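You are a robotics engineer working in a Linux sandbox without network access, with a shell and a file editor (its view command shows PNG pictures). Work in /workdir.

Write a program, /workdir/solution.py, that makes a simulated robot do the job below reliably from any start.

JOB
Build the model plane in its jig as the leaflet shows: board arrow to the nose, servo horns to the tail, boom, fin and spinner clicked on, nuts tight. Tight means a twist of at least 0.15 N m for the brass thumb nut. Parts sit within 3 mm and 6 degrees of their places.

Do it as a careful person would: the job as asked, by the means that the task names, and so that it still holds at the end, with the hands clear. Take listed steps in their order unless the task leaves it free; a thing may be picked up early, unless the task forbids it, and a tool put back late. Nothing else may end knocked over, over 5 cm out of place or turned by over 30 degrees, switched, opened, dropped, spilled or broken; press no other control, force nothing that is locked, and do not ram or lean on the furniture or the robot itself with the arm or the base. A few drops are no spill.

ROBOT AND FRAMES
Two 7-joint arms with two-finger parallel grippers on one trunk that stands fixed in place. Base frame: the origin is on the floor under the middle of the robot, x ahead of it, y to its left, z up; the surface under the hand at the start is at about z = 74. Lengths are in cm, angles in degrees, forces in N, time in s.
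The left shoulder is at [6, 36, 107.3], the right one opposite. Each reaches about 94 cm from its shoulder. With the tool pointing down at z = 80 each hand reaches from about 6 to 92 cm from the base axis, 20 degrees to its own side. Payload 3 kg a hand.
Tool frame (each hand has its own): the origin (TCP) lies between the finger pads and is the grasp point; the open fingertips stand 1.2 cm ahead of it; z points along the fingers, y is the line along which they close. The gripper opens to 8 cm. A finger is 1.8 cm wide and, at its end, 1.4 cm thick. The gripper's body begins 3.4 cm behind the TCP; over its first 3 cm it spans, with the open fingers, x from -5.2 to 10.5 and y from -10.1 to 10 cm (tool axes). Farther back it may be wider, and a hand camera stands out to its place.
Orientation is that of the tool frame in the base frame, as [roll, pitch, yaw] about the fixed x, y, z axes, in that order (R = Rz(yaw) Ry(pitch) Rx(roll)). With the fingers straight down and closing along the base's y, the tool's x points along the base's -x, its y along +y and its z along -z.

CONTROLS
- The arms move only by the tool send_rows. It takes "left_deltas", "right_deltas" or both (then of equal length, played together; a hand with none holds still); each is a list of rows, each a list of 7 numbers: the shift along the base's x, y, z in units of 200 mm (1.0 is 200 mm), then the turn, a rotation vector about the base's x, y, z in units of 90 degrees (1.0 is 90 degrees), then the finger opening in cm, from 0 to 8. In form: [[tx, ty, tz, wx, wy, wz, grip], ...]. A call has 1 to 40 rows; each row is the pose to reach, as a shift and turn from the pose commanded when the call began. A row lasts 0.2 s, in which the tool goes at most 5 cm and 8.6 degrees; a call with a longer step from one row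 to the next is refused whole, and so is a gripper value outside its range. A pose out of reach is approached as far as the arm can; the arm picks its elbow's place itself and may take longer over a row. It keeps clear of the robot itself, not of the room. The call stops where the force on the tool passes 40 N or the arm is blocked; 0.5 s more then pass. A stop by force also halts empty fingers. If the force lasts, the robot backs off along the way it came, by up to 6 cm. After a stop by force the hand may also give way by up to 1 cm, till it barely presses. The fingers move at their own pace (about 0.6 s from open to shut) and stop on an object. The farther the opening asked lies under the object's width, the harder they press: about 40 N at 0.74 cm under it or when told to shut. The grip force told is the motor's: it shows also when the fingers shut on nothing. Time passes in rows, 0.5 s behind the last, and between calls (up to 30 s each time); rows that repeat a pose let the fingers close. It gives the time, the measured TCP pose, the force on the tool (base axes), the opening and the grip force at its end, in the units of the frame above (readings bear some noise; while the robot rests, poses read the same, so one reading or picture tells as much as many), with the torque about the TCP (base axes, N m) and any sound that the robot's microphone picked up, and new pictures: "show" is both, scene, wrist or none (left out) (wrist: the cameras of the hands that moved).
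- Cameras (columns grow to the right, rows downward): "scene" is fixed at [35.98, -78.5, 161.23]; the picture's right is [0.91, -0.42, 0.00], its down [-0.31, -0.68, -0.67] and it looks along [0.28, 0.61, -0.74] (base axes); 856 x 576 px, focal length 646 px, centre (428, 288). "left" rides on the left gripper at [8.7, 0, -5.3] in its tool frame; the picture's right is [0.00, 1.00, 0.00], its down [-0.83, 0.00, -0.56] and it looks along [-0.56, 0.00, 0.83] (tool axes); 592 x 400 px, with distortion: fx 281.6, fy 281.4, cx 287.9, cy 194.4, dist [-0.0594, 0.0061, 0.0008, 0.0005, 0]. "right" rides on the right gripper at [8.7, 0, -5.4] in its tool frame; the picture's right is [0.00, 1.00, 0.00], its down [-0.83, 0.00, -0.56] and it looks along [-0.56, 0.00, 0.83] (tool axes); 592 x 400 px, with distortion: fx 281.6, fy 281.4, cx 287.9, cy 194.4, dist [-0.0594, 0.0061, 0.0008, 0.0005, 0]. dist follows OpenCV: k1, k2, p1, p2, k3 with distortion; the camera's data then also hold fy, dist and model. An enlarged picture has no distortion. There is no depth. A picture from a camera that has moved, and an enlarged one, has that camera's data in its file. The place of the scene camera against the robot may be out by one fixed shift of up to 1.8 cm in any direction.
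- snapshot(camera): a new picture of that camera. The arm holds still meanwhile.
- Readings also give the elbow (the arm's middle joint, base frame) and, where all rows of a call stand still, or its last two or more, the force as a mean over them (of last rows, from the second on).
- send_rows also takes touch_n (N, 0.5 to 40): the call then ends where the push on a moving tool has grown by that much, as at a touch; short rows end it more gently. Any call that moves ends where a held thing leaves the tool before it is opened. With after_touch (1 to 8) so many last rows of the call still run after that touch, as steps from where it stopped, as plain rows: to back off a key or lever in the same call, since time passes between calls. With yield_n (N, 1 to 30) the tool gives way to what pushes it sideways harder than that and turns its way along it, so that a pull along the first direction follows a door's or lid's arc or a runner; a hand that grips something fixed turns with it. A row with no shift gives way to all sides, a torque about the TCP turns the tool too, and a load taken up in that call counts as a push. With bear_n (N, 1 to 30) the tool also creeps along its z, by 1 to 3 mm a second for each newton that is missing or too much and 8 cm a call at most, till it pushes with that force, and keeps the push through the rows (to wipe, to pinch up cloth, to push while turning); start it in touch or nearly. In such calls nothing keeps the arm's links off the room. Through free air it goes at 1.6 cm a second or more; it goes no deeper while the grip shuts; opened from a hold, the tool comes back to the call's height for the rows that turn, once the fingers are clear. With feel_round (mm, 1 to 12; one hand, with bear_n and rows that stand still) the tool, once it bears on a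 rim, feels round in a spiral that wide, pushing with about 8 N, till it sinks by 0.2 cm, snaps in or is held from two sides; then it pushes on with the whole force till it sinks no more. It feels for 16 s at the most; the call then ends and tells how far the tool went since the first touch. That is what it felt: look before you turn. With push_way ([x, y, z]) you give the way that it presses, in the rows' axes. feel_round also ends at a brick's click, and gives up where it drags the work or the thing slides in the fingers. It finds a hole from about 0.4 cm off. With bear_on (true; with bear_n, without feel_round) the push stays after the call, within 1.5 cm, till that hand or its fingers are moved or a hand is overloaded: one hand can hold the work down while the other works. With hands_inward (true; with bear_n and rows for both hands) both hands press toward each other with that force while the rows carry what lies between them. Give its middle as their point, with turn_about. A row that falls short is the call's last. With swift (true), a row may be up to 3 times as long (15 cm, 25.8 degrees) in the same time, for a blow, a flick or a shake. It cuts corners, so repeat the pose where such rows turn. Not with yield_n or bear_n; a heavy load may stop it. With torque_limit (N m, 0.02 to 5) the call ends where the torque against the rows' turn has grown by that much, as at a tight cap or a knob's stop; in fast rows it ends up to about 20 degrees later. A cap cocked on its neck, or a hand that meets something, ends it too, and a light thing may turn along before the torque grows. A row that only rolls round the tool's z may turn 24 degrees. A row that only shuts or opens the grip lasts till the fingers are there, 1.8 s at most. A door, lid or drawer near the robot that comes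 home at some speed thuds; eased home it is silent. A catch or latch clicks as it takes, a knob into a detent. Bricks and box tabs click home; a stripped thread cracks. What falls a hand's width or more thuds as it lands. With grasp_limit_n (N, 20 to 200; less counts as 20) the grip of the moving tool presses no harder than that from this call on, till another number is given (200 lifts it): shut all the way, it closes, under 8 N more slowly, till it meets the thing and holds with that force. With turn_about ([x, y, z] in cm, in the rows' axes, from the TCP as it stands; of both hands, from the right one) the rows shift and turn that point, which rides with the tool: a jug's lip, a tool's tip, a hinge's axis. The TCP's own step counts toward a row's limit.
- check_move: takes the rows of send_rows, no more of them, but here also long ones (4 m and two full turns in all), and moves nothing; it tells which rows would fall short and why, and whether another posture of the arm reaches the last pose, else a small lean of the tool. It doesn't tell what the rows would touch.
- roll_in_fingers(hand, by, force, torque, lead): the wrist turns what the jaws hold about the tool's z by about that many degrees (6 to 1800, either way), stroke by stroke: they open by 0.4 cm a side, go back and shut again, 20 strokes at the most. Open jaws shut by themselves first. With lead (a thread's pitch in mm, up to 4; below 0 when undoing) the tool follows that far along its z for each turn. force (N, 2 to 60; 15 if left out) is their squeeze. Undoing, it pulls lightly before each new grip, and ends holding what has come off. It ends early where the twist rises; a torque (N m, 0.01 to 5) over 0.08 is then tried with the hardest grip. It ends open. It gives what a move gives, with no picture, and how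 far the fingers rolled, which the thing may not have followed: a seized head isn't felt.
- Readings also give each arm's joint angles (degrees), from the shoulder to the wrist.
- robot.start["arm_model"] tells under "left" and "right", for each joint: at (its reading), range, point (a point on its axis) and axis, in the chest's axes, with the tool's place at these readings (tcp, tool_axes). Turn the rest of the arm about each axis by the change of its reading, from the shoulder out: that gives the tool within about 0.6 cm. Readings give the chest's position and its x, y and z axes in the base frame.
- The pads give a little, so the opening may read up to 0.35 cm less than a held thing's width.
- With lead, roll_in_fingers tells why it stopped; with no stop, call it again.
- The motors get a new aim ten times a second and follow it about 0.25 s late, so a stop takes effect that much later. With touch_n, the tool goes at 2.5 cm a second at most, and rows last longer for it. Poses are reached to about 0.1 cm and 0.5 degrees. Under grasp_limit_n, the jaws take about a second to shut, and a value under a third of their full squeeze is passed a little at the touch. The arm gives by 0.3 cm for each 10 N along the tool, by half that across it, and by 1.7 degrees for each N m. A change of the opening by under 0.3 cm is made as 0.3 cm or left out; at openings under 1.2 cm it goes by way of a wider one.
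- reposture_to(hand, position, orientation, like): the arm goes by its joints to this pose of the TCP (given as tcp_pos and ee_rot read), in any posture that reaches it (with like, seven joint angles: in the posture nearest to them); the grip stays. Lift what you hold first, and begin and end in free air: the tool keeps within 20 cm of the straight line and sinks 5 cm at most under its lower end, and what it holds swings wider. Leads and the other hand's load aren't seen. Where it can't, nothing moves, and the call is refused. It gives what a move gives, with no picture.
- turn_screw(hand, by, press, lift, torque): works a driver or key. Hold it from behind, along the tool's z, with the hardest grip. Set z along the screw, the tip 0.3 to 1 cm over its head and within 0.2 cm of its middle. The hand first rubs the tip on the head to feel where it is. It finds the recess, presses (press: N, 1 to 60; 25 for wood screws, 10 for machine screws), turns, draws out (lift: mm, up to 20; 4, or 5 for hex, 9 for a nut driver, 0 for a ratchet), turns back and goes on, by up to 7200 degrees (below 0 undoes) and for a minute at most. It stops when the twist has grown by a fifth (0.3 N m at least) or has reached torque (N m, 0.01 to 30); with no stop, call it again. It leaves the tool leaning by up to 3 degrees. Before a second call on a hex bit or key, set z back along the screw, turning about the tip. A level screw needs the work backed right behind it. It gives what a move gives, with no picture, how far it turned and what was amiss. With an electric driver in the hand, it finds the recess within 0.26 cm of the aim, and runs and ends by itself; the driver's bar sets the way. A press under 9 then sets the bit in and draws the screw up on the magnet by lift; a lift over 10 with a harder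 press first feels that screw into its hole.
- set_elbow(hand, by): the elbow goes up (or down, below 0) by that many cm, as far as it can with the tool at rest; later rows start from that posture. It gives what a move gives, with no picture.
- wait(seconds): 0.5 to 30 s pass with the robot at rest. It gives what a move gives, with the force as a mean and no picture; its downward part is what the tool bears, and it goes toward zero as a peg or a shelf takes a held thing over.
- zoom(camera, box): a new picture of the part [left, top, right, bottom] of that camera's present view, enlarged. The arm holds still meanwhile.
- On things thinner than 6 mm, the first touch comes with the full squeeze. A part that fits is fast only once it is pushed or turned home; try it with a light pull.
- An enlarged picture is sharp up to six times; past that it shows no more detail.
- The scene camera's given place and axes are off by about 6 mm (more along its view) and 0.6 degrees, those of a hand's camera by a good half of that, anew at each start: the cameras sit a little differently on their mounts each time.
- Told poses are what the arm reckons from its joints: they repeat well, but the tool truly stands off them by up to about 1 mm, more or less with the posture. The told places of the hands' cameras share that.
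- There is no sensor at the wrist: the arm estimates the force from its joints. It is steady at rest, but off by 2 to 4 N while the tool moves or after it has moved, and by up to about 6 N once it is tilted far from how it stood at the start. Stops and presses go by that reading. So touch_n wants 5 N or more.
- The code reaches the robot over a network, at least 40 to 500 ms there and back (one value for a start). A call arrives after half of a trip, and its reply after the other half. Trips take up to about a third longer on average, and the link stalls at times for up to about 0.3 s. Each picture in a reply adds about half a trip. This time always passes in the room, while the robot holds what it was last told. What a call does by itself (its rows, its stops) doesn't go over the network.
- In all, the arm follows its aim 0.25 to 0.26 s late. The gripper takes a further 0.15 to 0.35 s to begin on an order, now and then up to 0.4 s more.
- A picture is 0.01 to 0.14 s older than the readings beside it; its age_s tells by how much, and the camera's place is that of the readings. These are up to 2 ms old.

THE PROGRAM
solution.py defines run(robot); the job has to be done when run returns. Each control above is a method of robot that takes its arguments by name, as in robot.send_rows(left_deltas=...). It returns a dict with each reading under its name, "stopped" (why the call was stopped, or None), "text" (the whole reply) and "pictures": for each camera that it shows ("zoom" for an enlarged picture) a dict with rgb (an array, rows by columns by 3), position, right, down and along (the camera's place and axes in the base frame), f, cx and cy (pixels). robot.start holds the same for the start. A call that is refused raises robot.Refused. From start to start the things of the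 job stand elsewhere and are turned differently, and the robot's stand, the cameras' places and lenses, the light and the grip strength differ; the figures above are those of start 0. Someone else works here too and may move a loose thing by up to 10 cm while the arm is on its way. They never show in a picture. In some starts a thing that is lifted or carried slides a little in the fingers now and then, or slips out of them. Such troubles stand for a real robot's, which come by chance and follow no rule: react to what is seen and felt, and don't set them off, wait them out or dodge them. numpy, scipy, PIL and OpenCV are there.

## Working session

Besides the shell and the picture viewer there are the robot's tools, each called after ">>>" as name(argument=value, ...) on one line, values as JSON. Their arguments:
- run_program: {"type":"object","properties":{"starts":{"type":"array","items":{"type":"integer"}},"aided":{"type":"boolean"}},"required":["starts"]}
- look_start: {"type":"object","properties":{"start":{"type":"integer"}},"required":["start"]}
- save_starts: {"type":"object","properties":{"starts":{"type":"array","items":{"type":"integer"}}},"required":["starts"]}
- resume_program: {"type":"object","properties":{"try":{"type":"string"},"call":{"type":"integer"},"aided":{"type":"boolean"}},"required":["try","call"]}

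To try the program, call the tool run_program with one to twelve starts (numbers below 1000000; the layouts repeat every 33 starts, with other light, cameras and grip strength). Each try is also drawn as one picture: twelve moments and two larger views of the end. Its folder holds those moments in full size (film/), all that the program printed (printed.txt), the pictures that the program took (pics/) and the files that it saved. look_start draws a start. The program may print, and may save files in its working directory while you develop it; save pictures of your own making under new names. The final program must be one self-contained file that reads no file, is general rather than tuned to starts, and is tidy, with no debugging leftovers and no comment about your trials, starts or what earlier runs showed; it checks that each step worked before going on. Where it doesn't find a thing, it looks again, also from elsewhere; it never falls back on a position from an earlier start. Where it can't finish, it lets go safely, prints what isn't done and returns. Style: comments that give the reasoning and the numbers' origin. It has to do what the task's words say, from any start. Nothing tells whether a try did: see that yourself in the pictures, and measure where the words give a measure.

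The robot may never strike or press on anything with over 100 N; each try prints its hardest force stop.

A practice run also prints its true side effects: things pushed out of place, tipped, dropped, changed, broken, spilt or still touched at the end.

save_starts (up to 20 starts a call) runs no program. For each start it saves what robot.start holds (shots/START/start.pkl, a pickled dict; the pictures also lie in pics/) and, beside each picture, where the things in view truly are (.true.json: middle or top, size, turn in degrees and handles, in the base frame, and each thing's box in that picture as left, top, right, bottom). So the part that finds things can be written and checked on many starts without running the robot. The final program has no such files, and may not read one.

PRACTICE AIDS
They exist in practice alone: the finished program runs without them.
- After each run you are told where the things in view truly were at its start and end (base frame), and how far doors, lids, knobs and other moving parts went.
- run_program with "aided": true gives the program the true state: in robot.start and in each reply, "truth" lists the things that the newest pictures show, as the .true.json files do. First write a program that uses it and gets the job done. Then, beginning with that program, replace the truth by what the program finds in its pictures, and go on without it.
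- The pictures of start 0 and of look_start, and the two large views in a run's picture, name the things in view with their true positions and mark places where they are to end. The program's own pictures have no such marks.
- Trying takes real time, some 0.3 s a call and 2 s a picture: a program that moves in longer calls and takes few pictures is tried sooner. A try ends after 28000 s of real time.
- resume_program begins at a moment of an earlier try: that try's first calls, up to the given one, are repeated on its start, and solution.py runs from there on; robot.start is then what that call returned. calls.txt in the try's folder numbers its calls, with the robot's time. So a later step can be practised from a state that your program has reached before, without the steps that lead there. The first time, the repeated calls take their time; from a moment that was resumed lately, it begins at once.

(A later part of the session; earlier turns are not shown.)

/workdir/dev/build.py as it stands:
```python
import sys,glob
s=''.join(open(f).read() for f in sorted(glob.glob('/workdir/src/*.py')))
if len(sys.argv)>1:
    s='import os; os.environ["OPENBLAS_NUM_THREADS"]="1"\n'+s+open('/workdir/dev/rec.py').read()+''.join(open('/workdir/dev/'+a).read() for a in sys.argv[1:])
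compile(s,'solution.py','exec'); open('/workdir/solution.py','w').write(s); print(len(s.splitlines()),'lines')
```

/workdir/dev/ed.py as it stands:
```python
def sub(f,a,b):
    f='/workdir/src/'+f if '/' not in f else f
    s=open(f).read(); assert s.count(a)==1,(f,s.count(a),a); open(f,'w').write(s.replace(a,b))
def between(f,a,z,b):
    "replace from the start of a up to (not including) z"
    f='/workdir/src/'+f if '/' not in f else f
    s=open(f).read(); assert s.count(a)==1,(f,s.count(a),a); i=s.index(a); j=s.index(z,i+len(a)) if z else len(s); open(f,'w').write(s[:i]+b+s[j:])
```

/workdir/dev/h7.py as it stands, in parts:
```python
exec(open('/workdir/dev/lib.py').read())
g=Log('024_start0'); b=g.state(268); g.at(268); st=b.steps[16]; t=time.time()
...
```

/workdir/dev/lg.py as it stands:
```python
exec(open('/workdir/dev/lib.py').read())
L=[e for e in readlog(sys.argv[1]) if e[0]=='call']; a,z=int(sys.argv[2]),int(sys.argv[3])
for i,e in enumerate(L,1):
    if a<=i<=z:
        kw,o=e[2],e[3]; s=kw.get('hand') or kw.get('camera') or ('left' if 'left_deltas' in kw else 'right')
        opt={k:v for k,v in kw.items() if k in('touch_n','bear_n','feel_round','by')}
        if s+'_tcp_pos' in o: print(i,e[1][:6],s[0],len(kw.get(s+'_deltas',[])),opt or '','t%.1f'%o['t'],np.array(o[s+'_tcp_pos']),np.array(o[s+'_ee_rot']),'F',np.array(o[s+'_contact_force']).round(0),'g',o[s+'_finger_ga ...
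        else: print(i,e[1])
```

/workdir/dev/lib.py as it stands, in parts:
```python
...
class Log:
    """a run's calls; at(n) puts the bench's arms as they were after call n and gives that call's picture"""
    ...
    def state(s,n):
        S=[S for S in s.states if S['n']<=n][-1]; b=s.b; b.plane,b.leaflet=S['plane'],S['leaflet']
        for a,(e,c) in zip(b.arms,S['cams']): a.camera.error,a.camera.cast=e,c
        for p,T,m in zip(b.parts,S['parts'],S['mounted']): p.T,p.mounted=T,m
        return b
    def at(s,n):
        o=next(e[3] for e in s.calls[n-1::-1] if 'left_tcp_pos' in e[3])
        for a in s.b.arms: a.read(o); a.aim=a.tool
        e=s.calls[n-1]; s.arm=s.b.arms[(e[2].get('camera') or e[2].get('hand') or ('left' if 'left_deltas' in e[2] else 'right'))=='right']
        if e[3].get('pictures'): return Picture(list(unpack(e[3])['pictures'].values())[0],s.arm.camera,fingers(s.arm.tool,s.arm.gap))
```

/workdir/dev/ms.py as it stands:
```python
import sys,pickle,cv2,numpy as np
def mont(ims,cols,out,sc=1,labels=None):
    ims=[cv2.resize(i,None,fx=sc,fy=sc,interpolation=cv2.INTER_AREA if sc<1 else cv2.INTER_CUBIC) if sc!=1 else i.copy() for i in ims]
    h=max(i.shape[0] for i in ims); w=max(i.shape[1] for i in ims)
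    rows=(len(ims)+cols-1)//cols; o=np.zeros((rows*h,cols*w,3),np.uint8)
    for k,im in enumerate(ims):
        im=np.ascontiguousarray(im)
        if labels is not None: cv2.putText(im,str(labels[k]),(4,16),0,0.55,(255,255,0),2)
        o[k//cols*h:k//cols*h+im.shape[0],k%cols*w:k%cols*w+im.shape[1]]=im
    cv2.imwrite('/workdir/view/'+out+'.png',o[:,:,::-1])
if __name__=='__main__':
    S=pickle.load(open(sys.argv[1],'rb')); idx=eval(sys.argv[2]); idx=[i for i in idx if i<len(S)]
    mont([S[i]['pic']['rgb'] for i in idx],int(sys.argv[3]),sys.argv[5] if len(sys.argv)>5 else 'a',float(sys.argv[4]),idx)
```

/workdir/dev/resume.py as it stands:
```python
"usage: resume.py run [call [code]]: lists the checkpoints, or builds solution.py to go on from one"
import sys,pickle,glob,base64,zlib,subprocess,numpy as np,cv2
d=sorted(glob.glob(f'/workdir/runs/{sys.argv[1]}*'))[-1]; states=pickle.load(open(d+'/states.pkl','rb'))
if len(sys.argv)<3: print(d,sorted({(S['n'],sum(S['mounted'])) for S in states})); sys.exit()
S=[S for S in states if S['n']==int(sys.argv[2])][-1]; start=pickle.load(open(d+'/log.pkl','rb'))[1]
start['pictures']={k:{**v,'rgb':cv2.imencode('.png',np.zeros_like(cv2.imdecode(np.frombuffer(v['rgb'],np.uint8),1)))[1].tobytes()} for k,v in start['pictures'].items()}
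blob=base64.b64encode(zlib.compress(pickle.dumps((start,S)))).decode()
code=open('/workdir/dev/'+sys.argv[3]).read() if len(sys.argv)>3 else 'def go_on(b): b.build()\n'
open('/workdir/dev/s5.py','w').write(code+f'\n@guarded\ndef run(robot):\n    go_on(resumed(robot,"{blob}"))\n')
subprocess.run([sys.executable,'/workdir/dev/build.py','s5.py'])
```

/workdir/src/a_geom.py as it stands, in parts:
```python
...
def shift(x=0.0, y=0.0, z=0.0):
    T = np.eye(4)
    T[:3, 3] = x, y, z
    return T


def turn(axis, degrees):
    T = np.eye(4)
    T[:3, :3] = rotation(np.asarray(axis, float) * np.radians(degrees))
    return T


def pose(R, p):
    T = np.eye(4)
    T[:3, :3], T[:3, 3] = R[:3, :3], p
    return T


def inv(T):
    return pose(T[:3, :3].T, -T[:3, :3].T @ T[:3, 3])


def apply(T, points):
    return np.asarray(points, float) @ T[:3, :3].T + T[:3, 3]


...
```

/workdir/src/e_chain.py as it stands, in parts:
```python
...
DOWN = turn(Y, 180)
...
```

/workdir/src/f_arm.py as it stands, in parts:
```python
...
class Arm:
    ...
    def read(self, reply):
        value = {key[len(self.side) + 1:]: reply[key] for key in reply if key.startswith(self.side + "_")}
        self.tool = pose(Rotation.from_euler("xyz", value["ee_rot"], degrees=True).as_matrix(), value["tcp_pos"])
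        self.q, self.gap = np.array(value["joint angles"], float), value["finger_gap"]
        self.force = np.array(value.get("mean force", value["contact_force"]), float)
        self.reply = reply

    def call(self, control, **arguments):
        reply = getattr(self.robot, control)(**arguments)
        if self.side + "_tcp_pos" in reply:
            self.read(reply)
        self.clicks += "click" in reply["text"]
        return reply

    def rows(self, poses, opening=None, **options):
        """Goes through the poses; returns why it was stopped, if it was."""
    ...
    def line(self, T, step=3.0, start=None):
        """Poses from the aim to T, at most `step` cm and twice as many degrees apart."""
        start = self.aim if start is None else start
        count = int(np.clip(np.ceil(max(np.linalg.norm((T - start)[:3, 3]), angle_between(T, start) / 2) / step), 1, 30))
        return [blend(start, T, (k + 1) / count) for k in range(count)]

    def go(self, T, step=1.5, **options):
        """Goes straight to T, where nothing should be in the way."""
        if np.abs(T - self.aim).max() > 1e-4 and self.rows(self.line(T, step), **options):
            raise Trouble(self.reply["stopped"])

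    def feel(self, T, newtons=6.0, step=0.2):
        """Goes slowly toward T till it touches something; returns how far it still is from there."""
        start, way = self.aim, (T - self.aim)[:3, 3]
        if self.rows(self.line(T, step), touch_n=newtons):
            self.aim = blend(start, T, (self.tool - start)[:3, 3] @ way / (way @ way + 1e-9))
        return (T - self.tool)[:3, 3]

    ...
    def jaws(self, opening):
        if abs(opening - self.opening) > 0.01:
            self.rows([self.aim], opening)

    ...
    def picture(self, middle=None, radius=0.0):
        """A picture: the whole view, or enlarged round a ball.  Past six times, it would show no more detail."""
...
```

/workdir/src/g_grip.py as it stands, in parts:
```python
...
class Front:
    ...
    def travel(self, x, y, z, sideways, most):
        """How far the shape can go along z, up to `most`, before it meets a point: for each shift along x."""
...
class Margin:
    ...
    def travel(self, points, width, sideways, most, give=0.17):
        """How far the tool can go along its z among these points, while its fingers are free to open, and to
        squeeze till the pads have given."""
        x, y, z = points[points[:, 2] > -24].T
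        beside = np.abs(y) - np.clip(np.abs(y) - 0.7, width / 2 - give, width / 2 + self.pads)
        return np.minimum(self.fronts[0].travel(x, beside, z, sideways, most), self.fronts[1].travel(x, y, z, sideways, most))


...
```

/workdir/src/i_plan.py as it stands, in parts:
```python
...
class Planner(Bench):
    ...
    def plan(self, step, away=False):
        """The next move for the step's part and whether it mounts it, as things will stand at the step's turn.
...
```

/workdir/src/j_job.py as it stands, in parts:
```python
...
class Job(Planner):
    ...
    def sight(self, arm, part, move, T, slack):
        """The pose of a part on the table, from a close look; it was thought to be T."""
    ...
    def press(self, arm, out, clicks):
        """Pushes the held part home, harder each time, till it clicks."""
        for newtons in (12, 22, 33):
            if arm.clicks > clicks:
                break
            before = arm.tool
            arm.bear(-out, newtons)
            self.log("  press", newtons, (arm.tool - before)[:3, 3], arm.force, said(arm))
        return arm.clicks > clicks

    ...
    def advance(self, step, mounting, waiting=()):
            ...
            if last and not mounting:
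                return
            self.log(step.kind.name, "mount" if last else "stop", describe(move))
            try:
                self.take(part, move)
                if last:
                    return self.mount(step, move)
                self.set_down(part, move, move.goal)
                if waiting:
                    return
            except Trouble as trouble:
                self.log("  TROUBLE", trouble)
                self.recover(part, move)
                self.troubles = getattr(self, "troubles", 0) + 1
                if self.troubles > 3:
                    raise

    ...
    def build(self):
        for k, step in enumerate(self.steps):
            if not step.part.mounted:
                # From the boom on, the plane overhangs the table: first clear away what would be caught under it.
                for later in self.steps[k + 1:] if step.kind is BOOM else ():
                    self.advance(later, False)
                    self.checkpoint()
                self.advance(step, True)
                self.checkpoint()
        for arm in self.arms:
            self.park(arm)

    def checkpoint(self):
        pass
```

>>> resume_program(try="runs/024_start0", call=268)

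```text
start 0: the program ran to its end; ended at 705 s after 110 calls; force stops 0; side effects: pl boom is still touched; picture: runs/025_start0/film.png
truly, at the start (base frame, cm): yellow battery middle [73.1, 44.2, 75.1], turned 67.0 degrees; purple receiver middle [49.3, 9.9, 74.9], turned 133.0 degrees; tail servo middle [44.5, 18.1, 75.8], turned 86.0 degrees; tail servo middle [56.6, 8.2, 75.8], turned -89.0 degrees; blue spacer middle [41.4, 38.0, 74.6], turned 119.0 degrees; blue spacer middle [55.4, 16.9, 74.6], turned -92.0 degrees; blue spacer middle [62.1, 27.9, 74.6], turned -93.0 degrees; blue spacer middle [76.4, 3.4, 74.6], turned 18.0 degrees; controller board middle [71.4, -16.9, 74.5], turned 46.0 degrees; cardboard tailplane middle [51.5, 30.3, 74.6], turned -92.0 degrees; green-tipped wing middle [60.5, -47.7, 75.5], turned 29.0 degrees; red-tipped wing middle [79.5, -40.8, 75.5], turned -157.0 degrees; wing bridge middle [82.0, -24.0, 74.4], turned 7.0 degrees; red motor middle [47.4, -1.9, 76.7], turned 107.0 degrees; small propeller middle [85.0, 30.2, 74.5], turned -151.0 degrees; tail boom middle [67.9, 11.5, 75.9], turned -88.0 degrees
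truly, at the end (base frame, cm): yellow battery middle [62.0, -17.7, 82.0], turned 90.0 degrees; purple receiver middle [62.0, 1.9, 81.8], turned 90.0 degrees; tail servo middle [63.7, -2.5, 82.7], turned -90.0 degrees; tail servo middle [60.3, -2.4, 82.7], turned -90.0 degrees; blue spacer middle [63.8, -10.3, 81.5], turned 125.0 degrees; blue spacer middle [60.2, -6.7, 81.5], turned -40.0 degrees; blue spacer middle [60.2, -10.3, 81.5], turned 66.0 degrees; controller board middle [62.0, -8.5, 82.7], turned -90.0 degrees; cardboard tailplane middle [51.5, 30.3, 74.6], turned -92.0 degrees; green-tipped wing middle [60.5, -47.7, 75.5], turned 29.0 degrees; red-tipped wing middle [79.5, -40.8, 75.5], turned -157.0 degrees; wing bridge middle [82.0, -24.0, 74.4], turned 7.0 degrees; red motor middle [31.7, 1.4, 76.7], turned 150.0 degrees; tail boom middle [62.1, 13.6, 83.3], turned -90.0 degrees; cardboard fin middle [39.6, -23.3, 74.6], turned 116.0 degrees; brass thumb nut middle [45.4, 11.5, 74.6], turned -127.0 degrees
REFUSED send_rows 33 is not a number from 1 to 30
Traceback (most recent call last):
  File "solution.py", line 1970, in call
    try: o = getattr(self._r, name)(**kw)
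             ~~~~~~~~~~~~~~~~~~~~~~^^^^^^
Refused: 33 is not a number from 1 to 30
377 calls, sim 704 s, real 165 s
```

```bash
cd /workdir; grep -v "base\|sight" runs/025_start0/log.txt | cut -c1-420
```

```text
269 thumb nut blocked by ['motor']
269 motor stop r c3.2 w2.8+0.6/0.7 +20>+20 h[0.59 0.   3.24]
278   shut gap 2.68 of 2.80 40.3
281   hold 0.72 0.73/498 [ 0.   -0.04  0.03] [-0.43 -0.18  0.03] [-0.01 -0.04  0.04] [-0.43 -0.11  0.  ]
283   down [0.04 0.01 0.04]
285 thumb nut stop r c2.1 w2.4+1.2/0.7 +40>+40 h[0.72 0.   1.69]
295   shut gap 2.15 of 2.40 40.0
298   hold 0.71 0.38/278 [ 0.05  0.   -0.03] [-0.02  0.16  0.01] [ 0.63  0.01 -0.47] [-0.14  4.56  0.07]
300   down [ 0.01  0.03 -0.03]
302 propeller stop l c0.9 w1.5+1.2/0.7 -10>-10 h[0.18 0.   1.53]
312   shut gap 1.37 of 1.50 39.9
318   hold 0.76 0.77/476 [ 0.18  0.07 -0.08] [ 1.51  0.2  -0.11] [ 0.18  0.08 -0.09] [ 1.77  0.23 -0.17]
320   down [ 0.04 -0.01 -0.04]
322 spinner stop r c5.1 w2.2+0.6/0.7 -27>-23 h[-1.15  0.    0.18]
330   shut gap 2.02 of 2.20 39.8
335   hold 0.83 0.83/191 [-0.01  0.05 -0.1 ] [0.02 1.71 0.31] [ 0.01  0.05 -0.12] [-0.14  1.99  0.29]
337   down [-0.01  0.01  0.01]
339 boom stop l c2.0 w2.9+1.2/0.7 +0>+0 h[-13.6    0.     2.85]
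350   shut gap 2.82 of 2.90 40.1
354   hold 0.75 0.75/811 [ 0.09 -0.12  0.07] [-0.38  1.   -0.07] [ 0.1  -0.12  0.06] [-0.4   0.92 -0.07]
356   down [-0.01 -0.01  0.03]
358 boom mount l c0.7 w2.0+1.2/0.7 -10>-10 h[-0.09  0.    1.52]
368   shut gap 1.97 of 2.00 39.9
373   hold 0.90 0.90/497 [0.03 0.07 0.05] [-0.06  0.39  0.14] [0.03 0.07 0.05] [-0.07  0.39  0.15]
375   in left 0.12 of 1.63 [-1.2 -0.2  3. ]  0
376   press 12 [ 0.   -0.01 -0.02] [-3.78  0.91 10.4 ] 
377   press 22 [-0.06  0.   -0.12] [-6.05  1.94 18.92] heard: snap
```

```bash
cd /workdir && python - <<'EOF'
exec(open('dev/ed.py').read())
sub('f_arm.py','''self.clicks += "click" in reply["text"]''','''self.clicks += any(line.startswith("heard") and ("snap" in line or "click" in line) for line in reply["text"].splitlines())''')
sub('j_job.py','(12, 22, 33)','(14, 22, 30)')
sub('j_job.py','''                if waiting:
                    return
''','''                self.checkpoint()
                if waiting:
                    return
''')
EOF
python dev/resume.py 025; python dev/resume.py 025 339; python - <<'EOF'
exec(open('/workdir/dev/lib.py').read())
g=Log('025_start0'); o=g.calls[376][3]; print({k:v for k,v in o.items() if k not in('text',) and 'right' not in k}); print(repr(o['text'][-80:]))
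EOF
```

```text
/workdir/runs/025_start0 [(269, 9), (302, 9), (322, 9), (339, 9)]
2021 lines
{'stopped': None, 't': 704.5, 'left_tcp_pos': [61.98, 6.83, 82.93], 'left_ee_rot': [-179.9, 10.3, 90.0], 'left_contact_force': [-5.5, 1.8, 19.3], 'left_mean force': [-6.05, 1.94, 18.92], 'left_ft_torque': [-0.01, 0.22, 0.04], 'left_finger_gap': 1.97, 'left_grasp_force': 40.1, 'left_joint angles': [24.9, 32.7, 1.7, 111.8, 15.9, 32.0, -77.1], 'left_elbow': [27.71, 25.71, 129.4], "left joints allow a turn about the tool's z of": [180.0, -220.0], 'chest position': [-0.05, 0.02, 107.29], 'chest axes': [[1.0, 0.0, 0.0005], [0.0, 1.0, 0.0], [-0.0005, 0.0, 1.0]], 'heard': 'snap', 'pictures': {}}
'est axes: [[1.0, 0.0, 0.0005], [0.0, 1.0, 0.0], [-0.0005, 0.0, 1.0]]\nheard: snap'
```

>>> resume_program(try="runs/025_start0", call=339)

```text
start 0: the program ran to its end; ended at 811 s after 94 calls; force stops 0; side effects: pl fin broken; picture: runs/026_start0/film.png
truly, at the start (base frame, cm): yellow battery middle [73.1, 44.2, 75.1], turned 67.0 degrees; purple receiver middle [49.3, 9.9, 74.9], turned 133.0 degrees; tail servo middle [44.5, 18.1, 75.8], turned 86.0 degrees; tail servo middle [56.6, 8.2, 75.8], turned -89.0 degrees; blue spacer middle [41.4, 38.0, 74.6], turned 119.0 degrees; blue spacer middle [55.4, 16.9, 74.6], turned -92.0 degrees; blue spacer middle [62.1, 27.9, 74.6], turned -93.0 degrees; blue spacer middle [76.4, 3.4, 74.6], turned 18.0 degrees; controller board middle [71.4, -16.9, 74.5], turned 46.0 degrees; cardboard tailplane middle [51.5, 30.3, 74.6], turned -92.0 degrees; green-tipped wing middle [60.5, -47.7, 75.5], turned 29.0 degrees; red-tipped wing middle [79.5, -40.8, 75.5], turned -157.0 degrees; wing bridge middle [82.0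, -24.0, 74.4], turned 7.0 degrees; red motor middle [47.4, -1.9, 76.7], turned 107.0 degrees; small propeller middle [85.0, 30.2, 74.5], turned -151.0 degrees; tail boom middle [67.9, 11.5, 75.9], turned -88.0 degrees
truly, at the end (base frame, cm): yellow battery middle [61.9, -17.7, 82.0], turned 90.0 degrees; purple receiver middle [62.0, 2.0, 81.8], turned 90.0 degrees; tail servo middle [63.7, -2.4, 82.7], turned -90.0 degrees; tail servo middle [60.3, -2.4, 82.7], turned -90.0 degrees; blue spacer middle [63.8, -10.3, 81.5], turned 125.0 degrees; blue spacer middle [60.2, -6.7, 81.5], turned -40.0 degrees; blue spacer middle [60.2, -10.2, 81.5], turned 66.0 degrees; controller board middle [62.0, -8.4, 82.7], turned -90.0 degrees; cardboard tailplane middle [62.0, 20.4, 83.4], turned -90.0 degrees; green-tipped wing middle [60.5, -47.7, 75.5], turned 29.0 degrees; red-tipped wing middle [79.5, -40.8, 75.5], turned -157.0 degrees; wing bridge middle [82.0, -24.0, 74.4], turned 7.0 degrees; red motor middle [31.7, 1.4, 76.7], turned 150.0 degrees; small propeller middle [33.6, 19.4, 74.5], turned 20.0 degrees; tail boom middle [62.0, 13.6, 83.3], turned -90.0 degrees; cardboard fin middle [62.0, 20.7, 88.0], turned -89.0 degrees
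Traceback (most recent call last):
  File "solution.py", line 1768, in take
    self.park(self.other(arm))
    ~~~~~~~~~^^^^^^^^^^^^^^^^^
  File "solution.py", line 1359, in park
    self.travel(arm, arm.parking, arm.parked)
    ~~~~~~~~~~~^^^^^^^^^^^^^^^^^^^^^^^^^^^^^^
  File "solution.py", line 1351, in travel
    raise Trouble(f"no free way for the {arm.side} arm")
<run_path>.Trouble: no free way for the left arm
433 calls, sim 811 s, real 152 s
```

```bash
cd /workdir; grep -v "base\|sight" runs/026_start0/log.txt | cut -c1-420
```

```text
340 boom stop l c2.0 w2.9+1.2/0.7 +0>+0 h[-13.6    0.     2.85]
351   shut gap 2.82 of 2.90 39.8
355   hold 0.74 0.74/805 [ 0.02 -0.13 -0.01] [-0.53  0.71 -0.07] [ 0.02 -0.13 -0.01] [-0.55  0.76 -0.12]
357   down [ 0.01 -0.05 -0.05]
359 boom mount l c0.7 w2.0+1.2/0.7 -10>-10 h[-0.09  0.    1.52]
369   shut gap 1.97 of 2.00 40.3
374   hold 0.84 0.84/504 [0.02 0.08 0.06] [ 0.19 -2.72  0.  ] [0.02 0.08 0.07] [ 0.22 -2.75 -0.  ]
376   in left 0.14 of 1.63 [-0.5  0.6  1.2] stopped in row 11 (left hand): the force on the tool changed 0
377   press 14 [ 0.05 -0.06 -0.06] [-2.39  1.69 10.88] 
378   press 22 [ 0.    0.   -0.08] [-6.46  2.35 19.54] heard: snap
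382   seat 0.84/560 [ 0.04 -0.01  0.01] [-0.18 -0.19  0.14]
382 tailplane mount l c0.5 w1.6+1.2/0.7 +0>+0 h[-0.    0.    1.65]
394   shut gap 1.51 of 1.60 39.9
400   hold 0.59 0.59/1260 [ 0.07 -0.16 -0.  ] [-0.29  0.15  0.01] [ 0.08 -0.16 -0.01] [-0.28  0.16  0.02]
402   in left 0.11 of 2.40 [-0.1  1.9  1.8]  1
406   seat 0.64/1238 [-0.04  0.02  0.01] [-0.12 -0.49 -0.24]
406 fin mount l c2.9 w4.4+1.2/0.7 +46>-50 h[0.   1.21 1.19]
418   shut gap 3.92 of 4.40 33.0
425   hold 0.65 0.66/614 [ 0.07 -0.09 -0.01] [ 0.41 -0.59 -0.29] [-0.34  0.09  0.31] [ 1.91 -0.06  1.01]
427   in left 0.62 of 0.65 [ 1.   0.4 -1.1] stopped in row 6 (left hand): the force on the tool changed  1
428   on left -0.56 [ 0.45 -0.11  0.34] [1.14 0.41 5.81] 2 heard: snap / stopped in row 3 (left hand): it sank and bears again, or is held from two sides; the commanded pose is now the measured one
432   seat 0.66/573 [-0.22 -0.21  0.05] [ 2.31  0.92 -4.62]
432 red-tipped wing mount r c0.8 w1.8+1.2/0.7 -0>+0 h[-0.   0.   3.2]
432   TROUBLE no free way for the left arm
433 red-tipped wing mount r c0.8 w1.8+1.2/0.7 -0>+0 h[-0.   0.   3.2]
433   TROUBLE no free way for the left arm
433 red-tipped wing mount r c0.8 w1.8+1.2/0.7 -0>+0 h[-0.   0.   3.2]
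433   TROUBLE no free way for the left arm
433 red-tipped wing mount r c0.8 w1.8+1.2/0.7 -0>+0 h[-0.   0.   3.2]
433   TROUBLE no free way for the left arm
```

```bash
cd /workdir && python dev/lg.py 026_start0 412 420; python - <<'EOF'
exec(open('/workdir/dev/lib.py').read())
g=Log('026_start0'); ns=[i for i,e in enumerate(g.calls,1) if e[3].get('pictures') and i>406]; print(ns)
print([(i,e[3]['heard']) for i,e in enumerate(g.calls,1) if e[3].get('heard')])
b=g.state(406)
mont([g.at(n).rgb for n in (ns[0],ns[2],ns[3],ns[4],ns[5],ns[7])],3,'a',.9)
EOF
```

```text
412 zoom
413 snapshot
414 send_r l 3  t774.3 [ 39.1  -23.06  78.23] [-180.   -46.4 -154.2] F [ 1.  1. -2.] g 5.6 0.0 
415 send_r l 8 {'touch_n': 8} t776.9 [ 37.11 -23.96  76.13] [-180.   -46.4 -154.2] F [ 1.  1. -1.] g 5.6 0.0 
416 zoom
417 snapshot
418 send_r l 1  t780.2 [ 37.12 -23.95  76.14] [-180.   -46.4 -154.2] F [ 0.  0. -1.] g 3.92 33.0 
419 send_r l 2  t781.9 [ 37.13 -23.98  78.3 ] [-180.   -46.4 -154.2] F [ 1.  0. -2.] g 3.92 33.7 
420 repost l 0  t783.5 [ 37.08 -24.03  94.04] [-180.   -46.4 -154.2] F [ 0.  0. -2.] g 3.92 33.8 
[412, 413, 416, 417, 424, 425, 431, 432]
[(378, 'snap'), (418, 'crack'), (428, 'snap')]
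```

View /workdir/view/a.png

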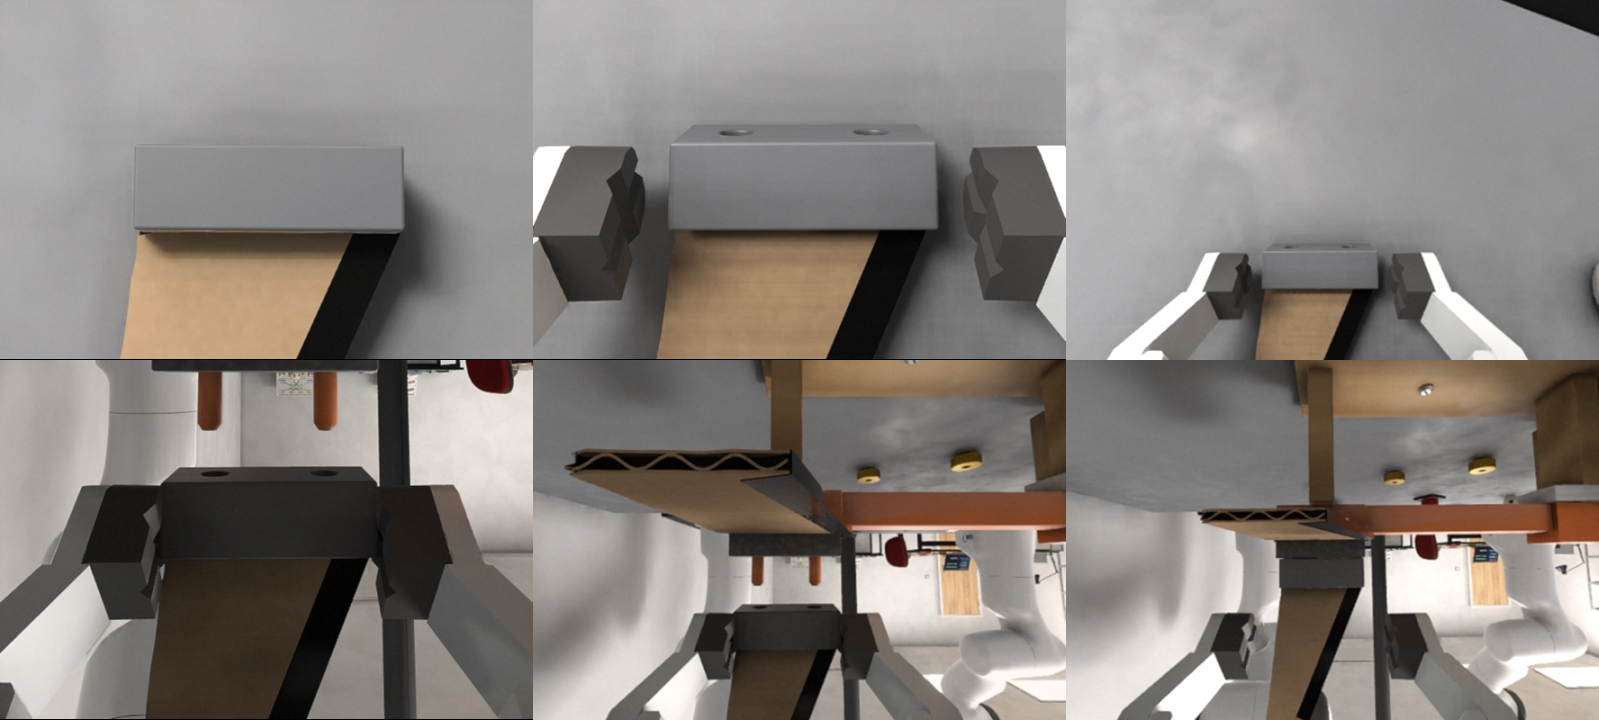

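```bash
cd /workdir && cat > dev/x1.py <<'EOF'
def go_on(b):
    arm = b.arms[0]; part = b.steps[11].part; table = b.plane[2, 3]
    arm.jaws(1.5)
    for yaw, tilt in ((0, 0), (0, 45), (0, -28), (60, 0), (60, 45), (60, -28), (0, 0)):
        R = turn(Z, yaw) @ DOWN @ turn(Y, tilt)
        R = R if (R[2, 0] > 0) == (tilt > 0) else turn(Z, yaw) @ DOWN @ turn(Y, -tilt)
        T = shift(52, 40, table + 2.2) @ R
        try: b.travel(arm, shift(0, 0, 2) @ T)
        except Trouble as e: print(yaw, tilt, e); continue
        arm.go(T, 1); arm.feel(shift(0, 0, -1.5) @ T, 6, 0.1); z = arm.tool[2, 3]
        arm.go(shift(0, 0, -0.2) @ arm.aim, 0.1); arm.call("wait", seconds=0.5)
        print(yaw, tilt, "%.2f %.2f" % (z - table, arm.tool[2, 3] - table), arm.force[2]); arm.go(shift(0, 0, 2) @ T)
    move, _ = b.plan(b.steps[11]); arm = move.arm
    b.travel(arm, *move.hover); arm.jaws(move.opening); T = b.sight(arm, part, move, move.source, 0.5)
    corner = apply(inv(move.hold), (0, 0.15 * np.sign(move.hold[1, 3]), 1.4)); print("corner", corner)
    for d in (0.6, 0.45, 0.3, 0.2, 0.1, 0.0):
        hold = move.hold @ shift(corner[0] - np.sign(corner[0]) * (0.9 + d), 0, 0)
        tool = T @ hold; tool[2, 3] = max(tool[2, 3], table + 1.55)
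        arm.go(tool @ shift(0, 0, -1), 0.6); arm.feel(tool, 8, 0.3); arm.jaws(0)
        print(d, apply(inv(T), arm.tool[:3, 3]), arm.gap, arm.reply[arm.side + "_grasp_force"], arm.reply.get("heard"))
        if arm.reply.get("heard"): break
        arm.jaws(move.opening)
EOF
python dev/resume.py 026 406 x1.py
```

```text
2042 lines
```

>>> resume_program(try="runs/026_start0", call=406)

```text
start 0: the program ran to its end; ended at 878 s after 58 calls; force stops 0; side effects: pl fin broken; pl fin is still touched; picture: runs/027_start0/film.png
truly, at the start (base frame, cm): yellow battery middle [73.1, 44.2, 75.1], turned 67.0 degrees; purple receiver middle [49.3, 9.9, 74.9], turned 133.0 degrees; tail servo middle [44.5, 18.1, 75.8], turned 86.0 degrees; tail servo middle [56.6, 8.2, 75.8], turned -89.0 degrees; blue spacer middle [41.4, 38.0, 74.6], turned 119.0 degrees; blue spacer middle [55.4, 16.9, 74.6], turned -92.0 degrees; blue spacer middle [62.1, 27.9, 74.6], turned -93.0 degrees; blue spacer middle [76.4, 3.4, 74.6], turned 18.0 degrees; controller board middle [71.4, -16.9, 74.5], turned 46.0 degrees; cardboard tailplane middle [51.5, 30.3, 74.6], turned -92.0 degrees; green-tipped wing middle [60.5, -47.7, 75.5], turned 29.0 degrees; red-tipped wing middle [79.5, -40.8, 75.5], turned -157.0 degrees; wing bridge middle [82.0, -24.0, 74.4], turned 7.0 degrees; red motor middle [47.4, -1.9, 76.7], turned 107.0 degrees; small propeller middle [85.0, 30.2, 74.5], turned -151.0 degrees; tail boom middle [67.9, 11.5, 75.9], turned -88.0 degrees
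truly, at the end (base frame, cm): yellow battery middle [62.0, -17.7, 82.0], turned 90.0 degrees; purple receiver middle [62.0, 2.0, 81.8], turned 90.0 degrees; tail servo middle [63.7, -2.4, 82.7], turned -90.0 degrees; tail servo middle [60.3, -2.4, 82.7], turned -90.0 degrees; blue spacer middle [63.8, -10.3, 81.5], turned 125.0 degrees; blue spacer middle [60.2, -10.3, 81.5], turned 66.0 degrees; controller board middle [62.0, -8.4, 82.7], turned -90.0 degrees; cardboard tailplane middle [62.0, 20.4, 83.4], turned -90.0 degrees; green-tipped wing middle [60.5, -47.7, 75.5], turned 29.0 degrees; red-tipped wing middle [79.5, -40.8, 75.5], turned -157.0 degrees; wing bridge middle [82.0, -24.0, 74.4], turned 7.0 degrees; red motor middle [31.7, 1.4, 76.7], turned 150.0 degrees; tail boom middle [62.0, 13.6, 83.3], turned -90.0 degrees; cardboard fin middle [39.7, -23.3, 74.6], turned 116.0 degrees; brass thumb nut middle [45.4, 11.5, 74.6], turned -127.0 degrees; brass thumb nut middle [49.4, 3.4, 74.6], turned 4.0 degrees
0 0 1.19 1.18 6.32
0 45 1.46 1.46 4.32
0 -28 1.48 1.47 6.56
60 0 1.18 1.18 5.25
60 45 no free way for the left arm
60 -28 1.51 1.51 6.13
0 0 1.18 1.17 5.07
corner [-0.84  0.    0.67]
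0.6 [-0.02  1.65  0.66] 3.78 36.5 crack
464 calls, sim 878 s, real 53 s
```

```bash
cd /workdir && cat > dev/x1.py <<'EOF'
def go_on(b):
    part = b.steps[11].part; table = b.plane[2, 3]
    move, _ = b.plan(b.steps[11]); arm = move.arm
    b.travel(arm, *move.hover); arm.jaws(move.opening); T = b.sight(arm, part, move, move.source, 0.5)
    s = np.sign(move.hold[1, 3]); y = move.hold[:3, 1]; z = -s * Y; R = pose(np.c_[np.cross(y, z), y, z], (0, 0, 0))
    b.travel(arm, T @ shift(0, s * 5, 0.3) @ R)
    for limit, tip, top in ((20, 0.55, 1.0), (200, 0.55, 1.0), (200, 0.3, 1.0), (200, 0.55, 1.6), (200, 0.3, 1.6), (20, -0.3, 1.0), (200, -0.3, 1.0), (20, -0.3, 1.6)):
        tool = T @ shift(0, s * (tip + 1.2), top - 0.9) @ R
        arm.go(tool @ shift(0, 0, -1), 0.6); arm.feel(tool, 8, 0.3); arm.rows([arm.aim] * 3, 0, grasp_limit_n=limit)
        print(limit, tip, top, apply(inv(T), arm.tool[:3, 3]), arm.gap, arm.reply[arm.side + "_grasp_force"], arm.reply.get("heard"))
        if arm.reply.get("heard"): break
        arm.jaws(move.opening)
    arm.picture(arm.tool[:3, 3], 3); arm.jaws(6); arm.go(arm.aim @ shift(0, 0, -4)); arm.picture(T[:3, 3], 4)
EOF
python dev/resume.py 026 406 x1.py
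```

```text
2033 lines
```

>>> resume_program(try="runs/026_start0", call=406)

```text
start 0: the program ran to its end; ended at 794 s after 20 calls; force stops 0; side effects: pl fin broken; picture: runs/028_start0/film.png
truly, at the start (base frame, cm): yellow battery middle [73.1, 44.2, 75.1], turned 67.0 degrees; purple receiver middle [49.3, 9.9, 74.9], turned 133.0 degrees; tail servo middle [44.5, 18.1, 75.8], turned 86.0 degrees; tail servo middle [56.6, 8.2, 75.8], turned -89.0 degrees; blue spacer middle [41.4, 38.0, 74.6], turned 119.0 degrees; blue spacer middle [55.4, 16.9, 74.6], turned -92.0 degrees; blue spacer middle [62.1, 27.9, 74.6], turned -93.0 degrees; blue spacer middle [76.4, 3.4, 74.6], turned 18.0 degrees; controller board middle [71.4, -16.9, 74.5], turned 46.0 degrees; cardboard tailplane middle [51.5, 30.3, 74.6], turned -92.0 degrees; green-tipped wing middle [60.5, -47.7, 75.5], turned 29.0 degrees; red-tipped wing middle [79.5, -40.8, 75.5], turned -157.0 degrees; wing bridge middle [82.0, -24.0, 74.4], turned 7.0 degrees; red motor middle [47.4, -1.9, 76.7], turned 107.0 degrees; small propeller middle [85.0, 30.2, 74.5], turned -151.0 degrees; tail boom middle [67.9, 11.5, 75.9], turned -88.0 degrees
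truly, at the end (base frame, cm): yellow battery middle [62.0, -17.7, 82.0], turned 90.0 degrees; purple receiver middle [62.0, 2.0, 81.8], turned 90.0 degrees; tail servo middle [63.7, -2.4, 82.7], turned -90.0 degrees; tail servo middle [60.3, -2.4, 82.7], turned -90.0 degrees; blue spacer middle [63.8, -10.3, 81.5], turned 125.0 degrees; blue spacer middle [60.2, -10.3, 81.5], turned 66.0 degrees; controller board middle [62.0, -8.4, 82.7], turned -90.0 degrees; cardboard tailplane middle [62.0, 20.4, 83.4], turned -90.0 degrees; green-tipped wing middle [60.5, -47.7, 75.5], turned 29.0 degrees; red-tipped wing middle [79.5, -40.8, 75.5], turned -157.0 degrees; wing bridge middle [82.0, -24.0, 74.4], turned 7.0 degrees; tail boom middle [62.0, 13.6, 83.3], turned -90.0 degrees; cardboard fin middle [39.6, -23.3, 74.6], turned 116.0 degrees; brass thumb nut middle [49.4, 3.4, 74.6], turned 4.0 degrees; white spinner middle [32.1, -12.6, 75.0], turned -65.0 degrees; plane hull middle [62.0, -7.8, 83.4], turned -90.0 degrees
20 0.55 1.0 [-0.01  1.78  0.13] 4.21 19.2 None
200 0.55 1.0 [-0.    1.76  0.07] 3.74 37.1 crack
426 calls, sim 793 s, real 16 s
```

```bash
cd /workdir && python - <<'EOF'
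exec(open('/workdir/dev/lib.py').read())
g=Log('028_start0'); ns=[i for i,e in enumerate(g.calls,1) if e[3].get('pictures')]; print(ns)
b=g.state(420)
mont([g.at(n).rgb for n in (ns[0],ns[-2],ns[-1])],3,'a',.9)
EOF
grep -o "pl fin[^\"]*" -r runs/028_start0/printed.txt | head
```

```text
[413, 414, 423, 426]
```

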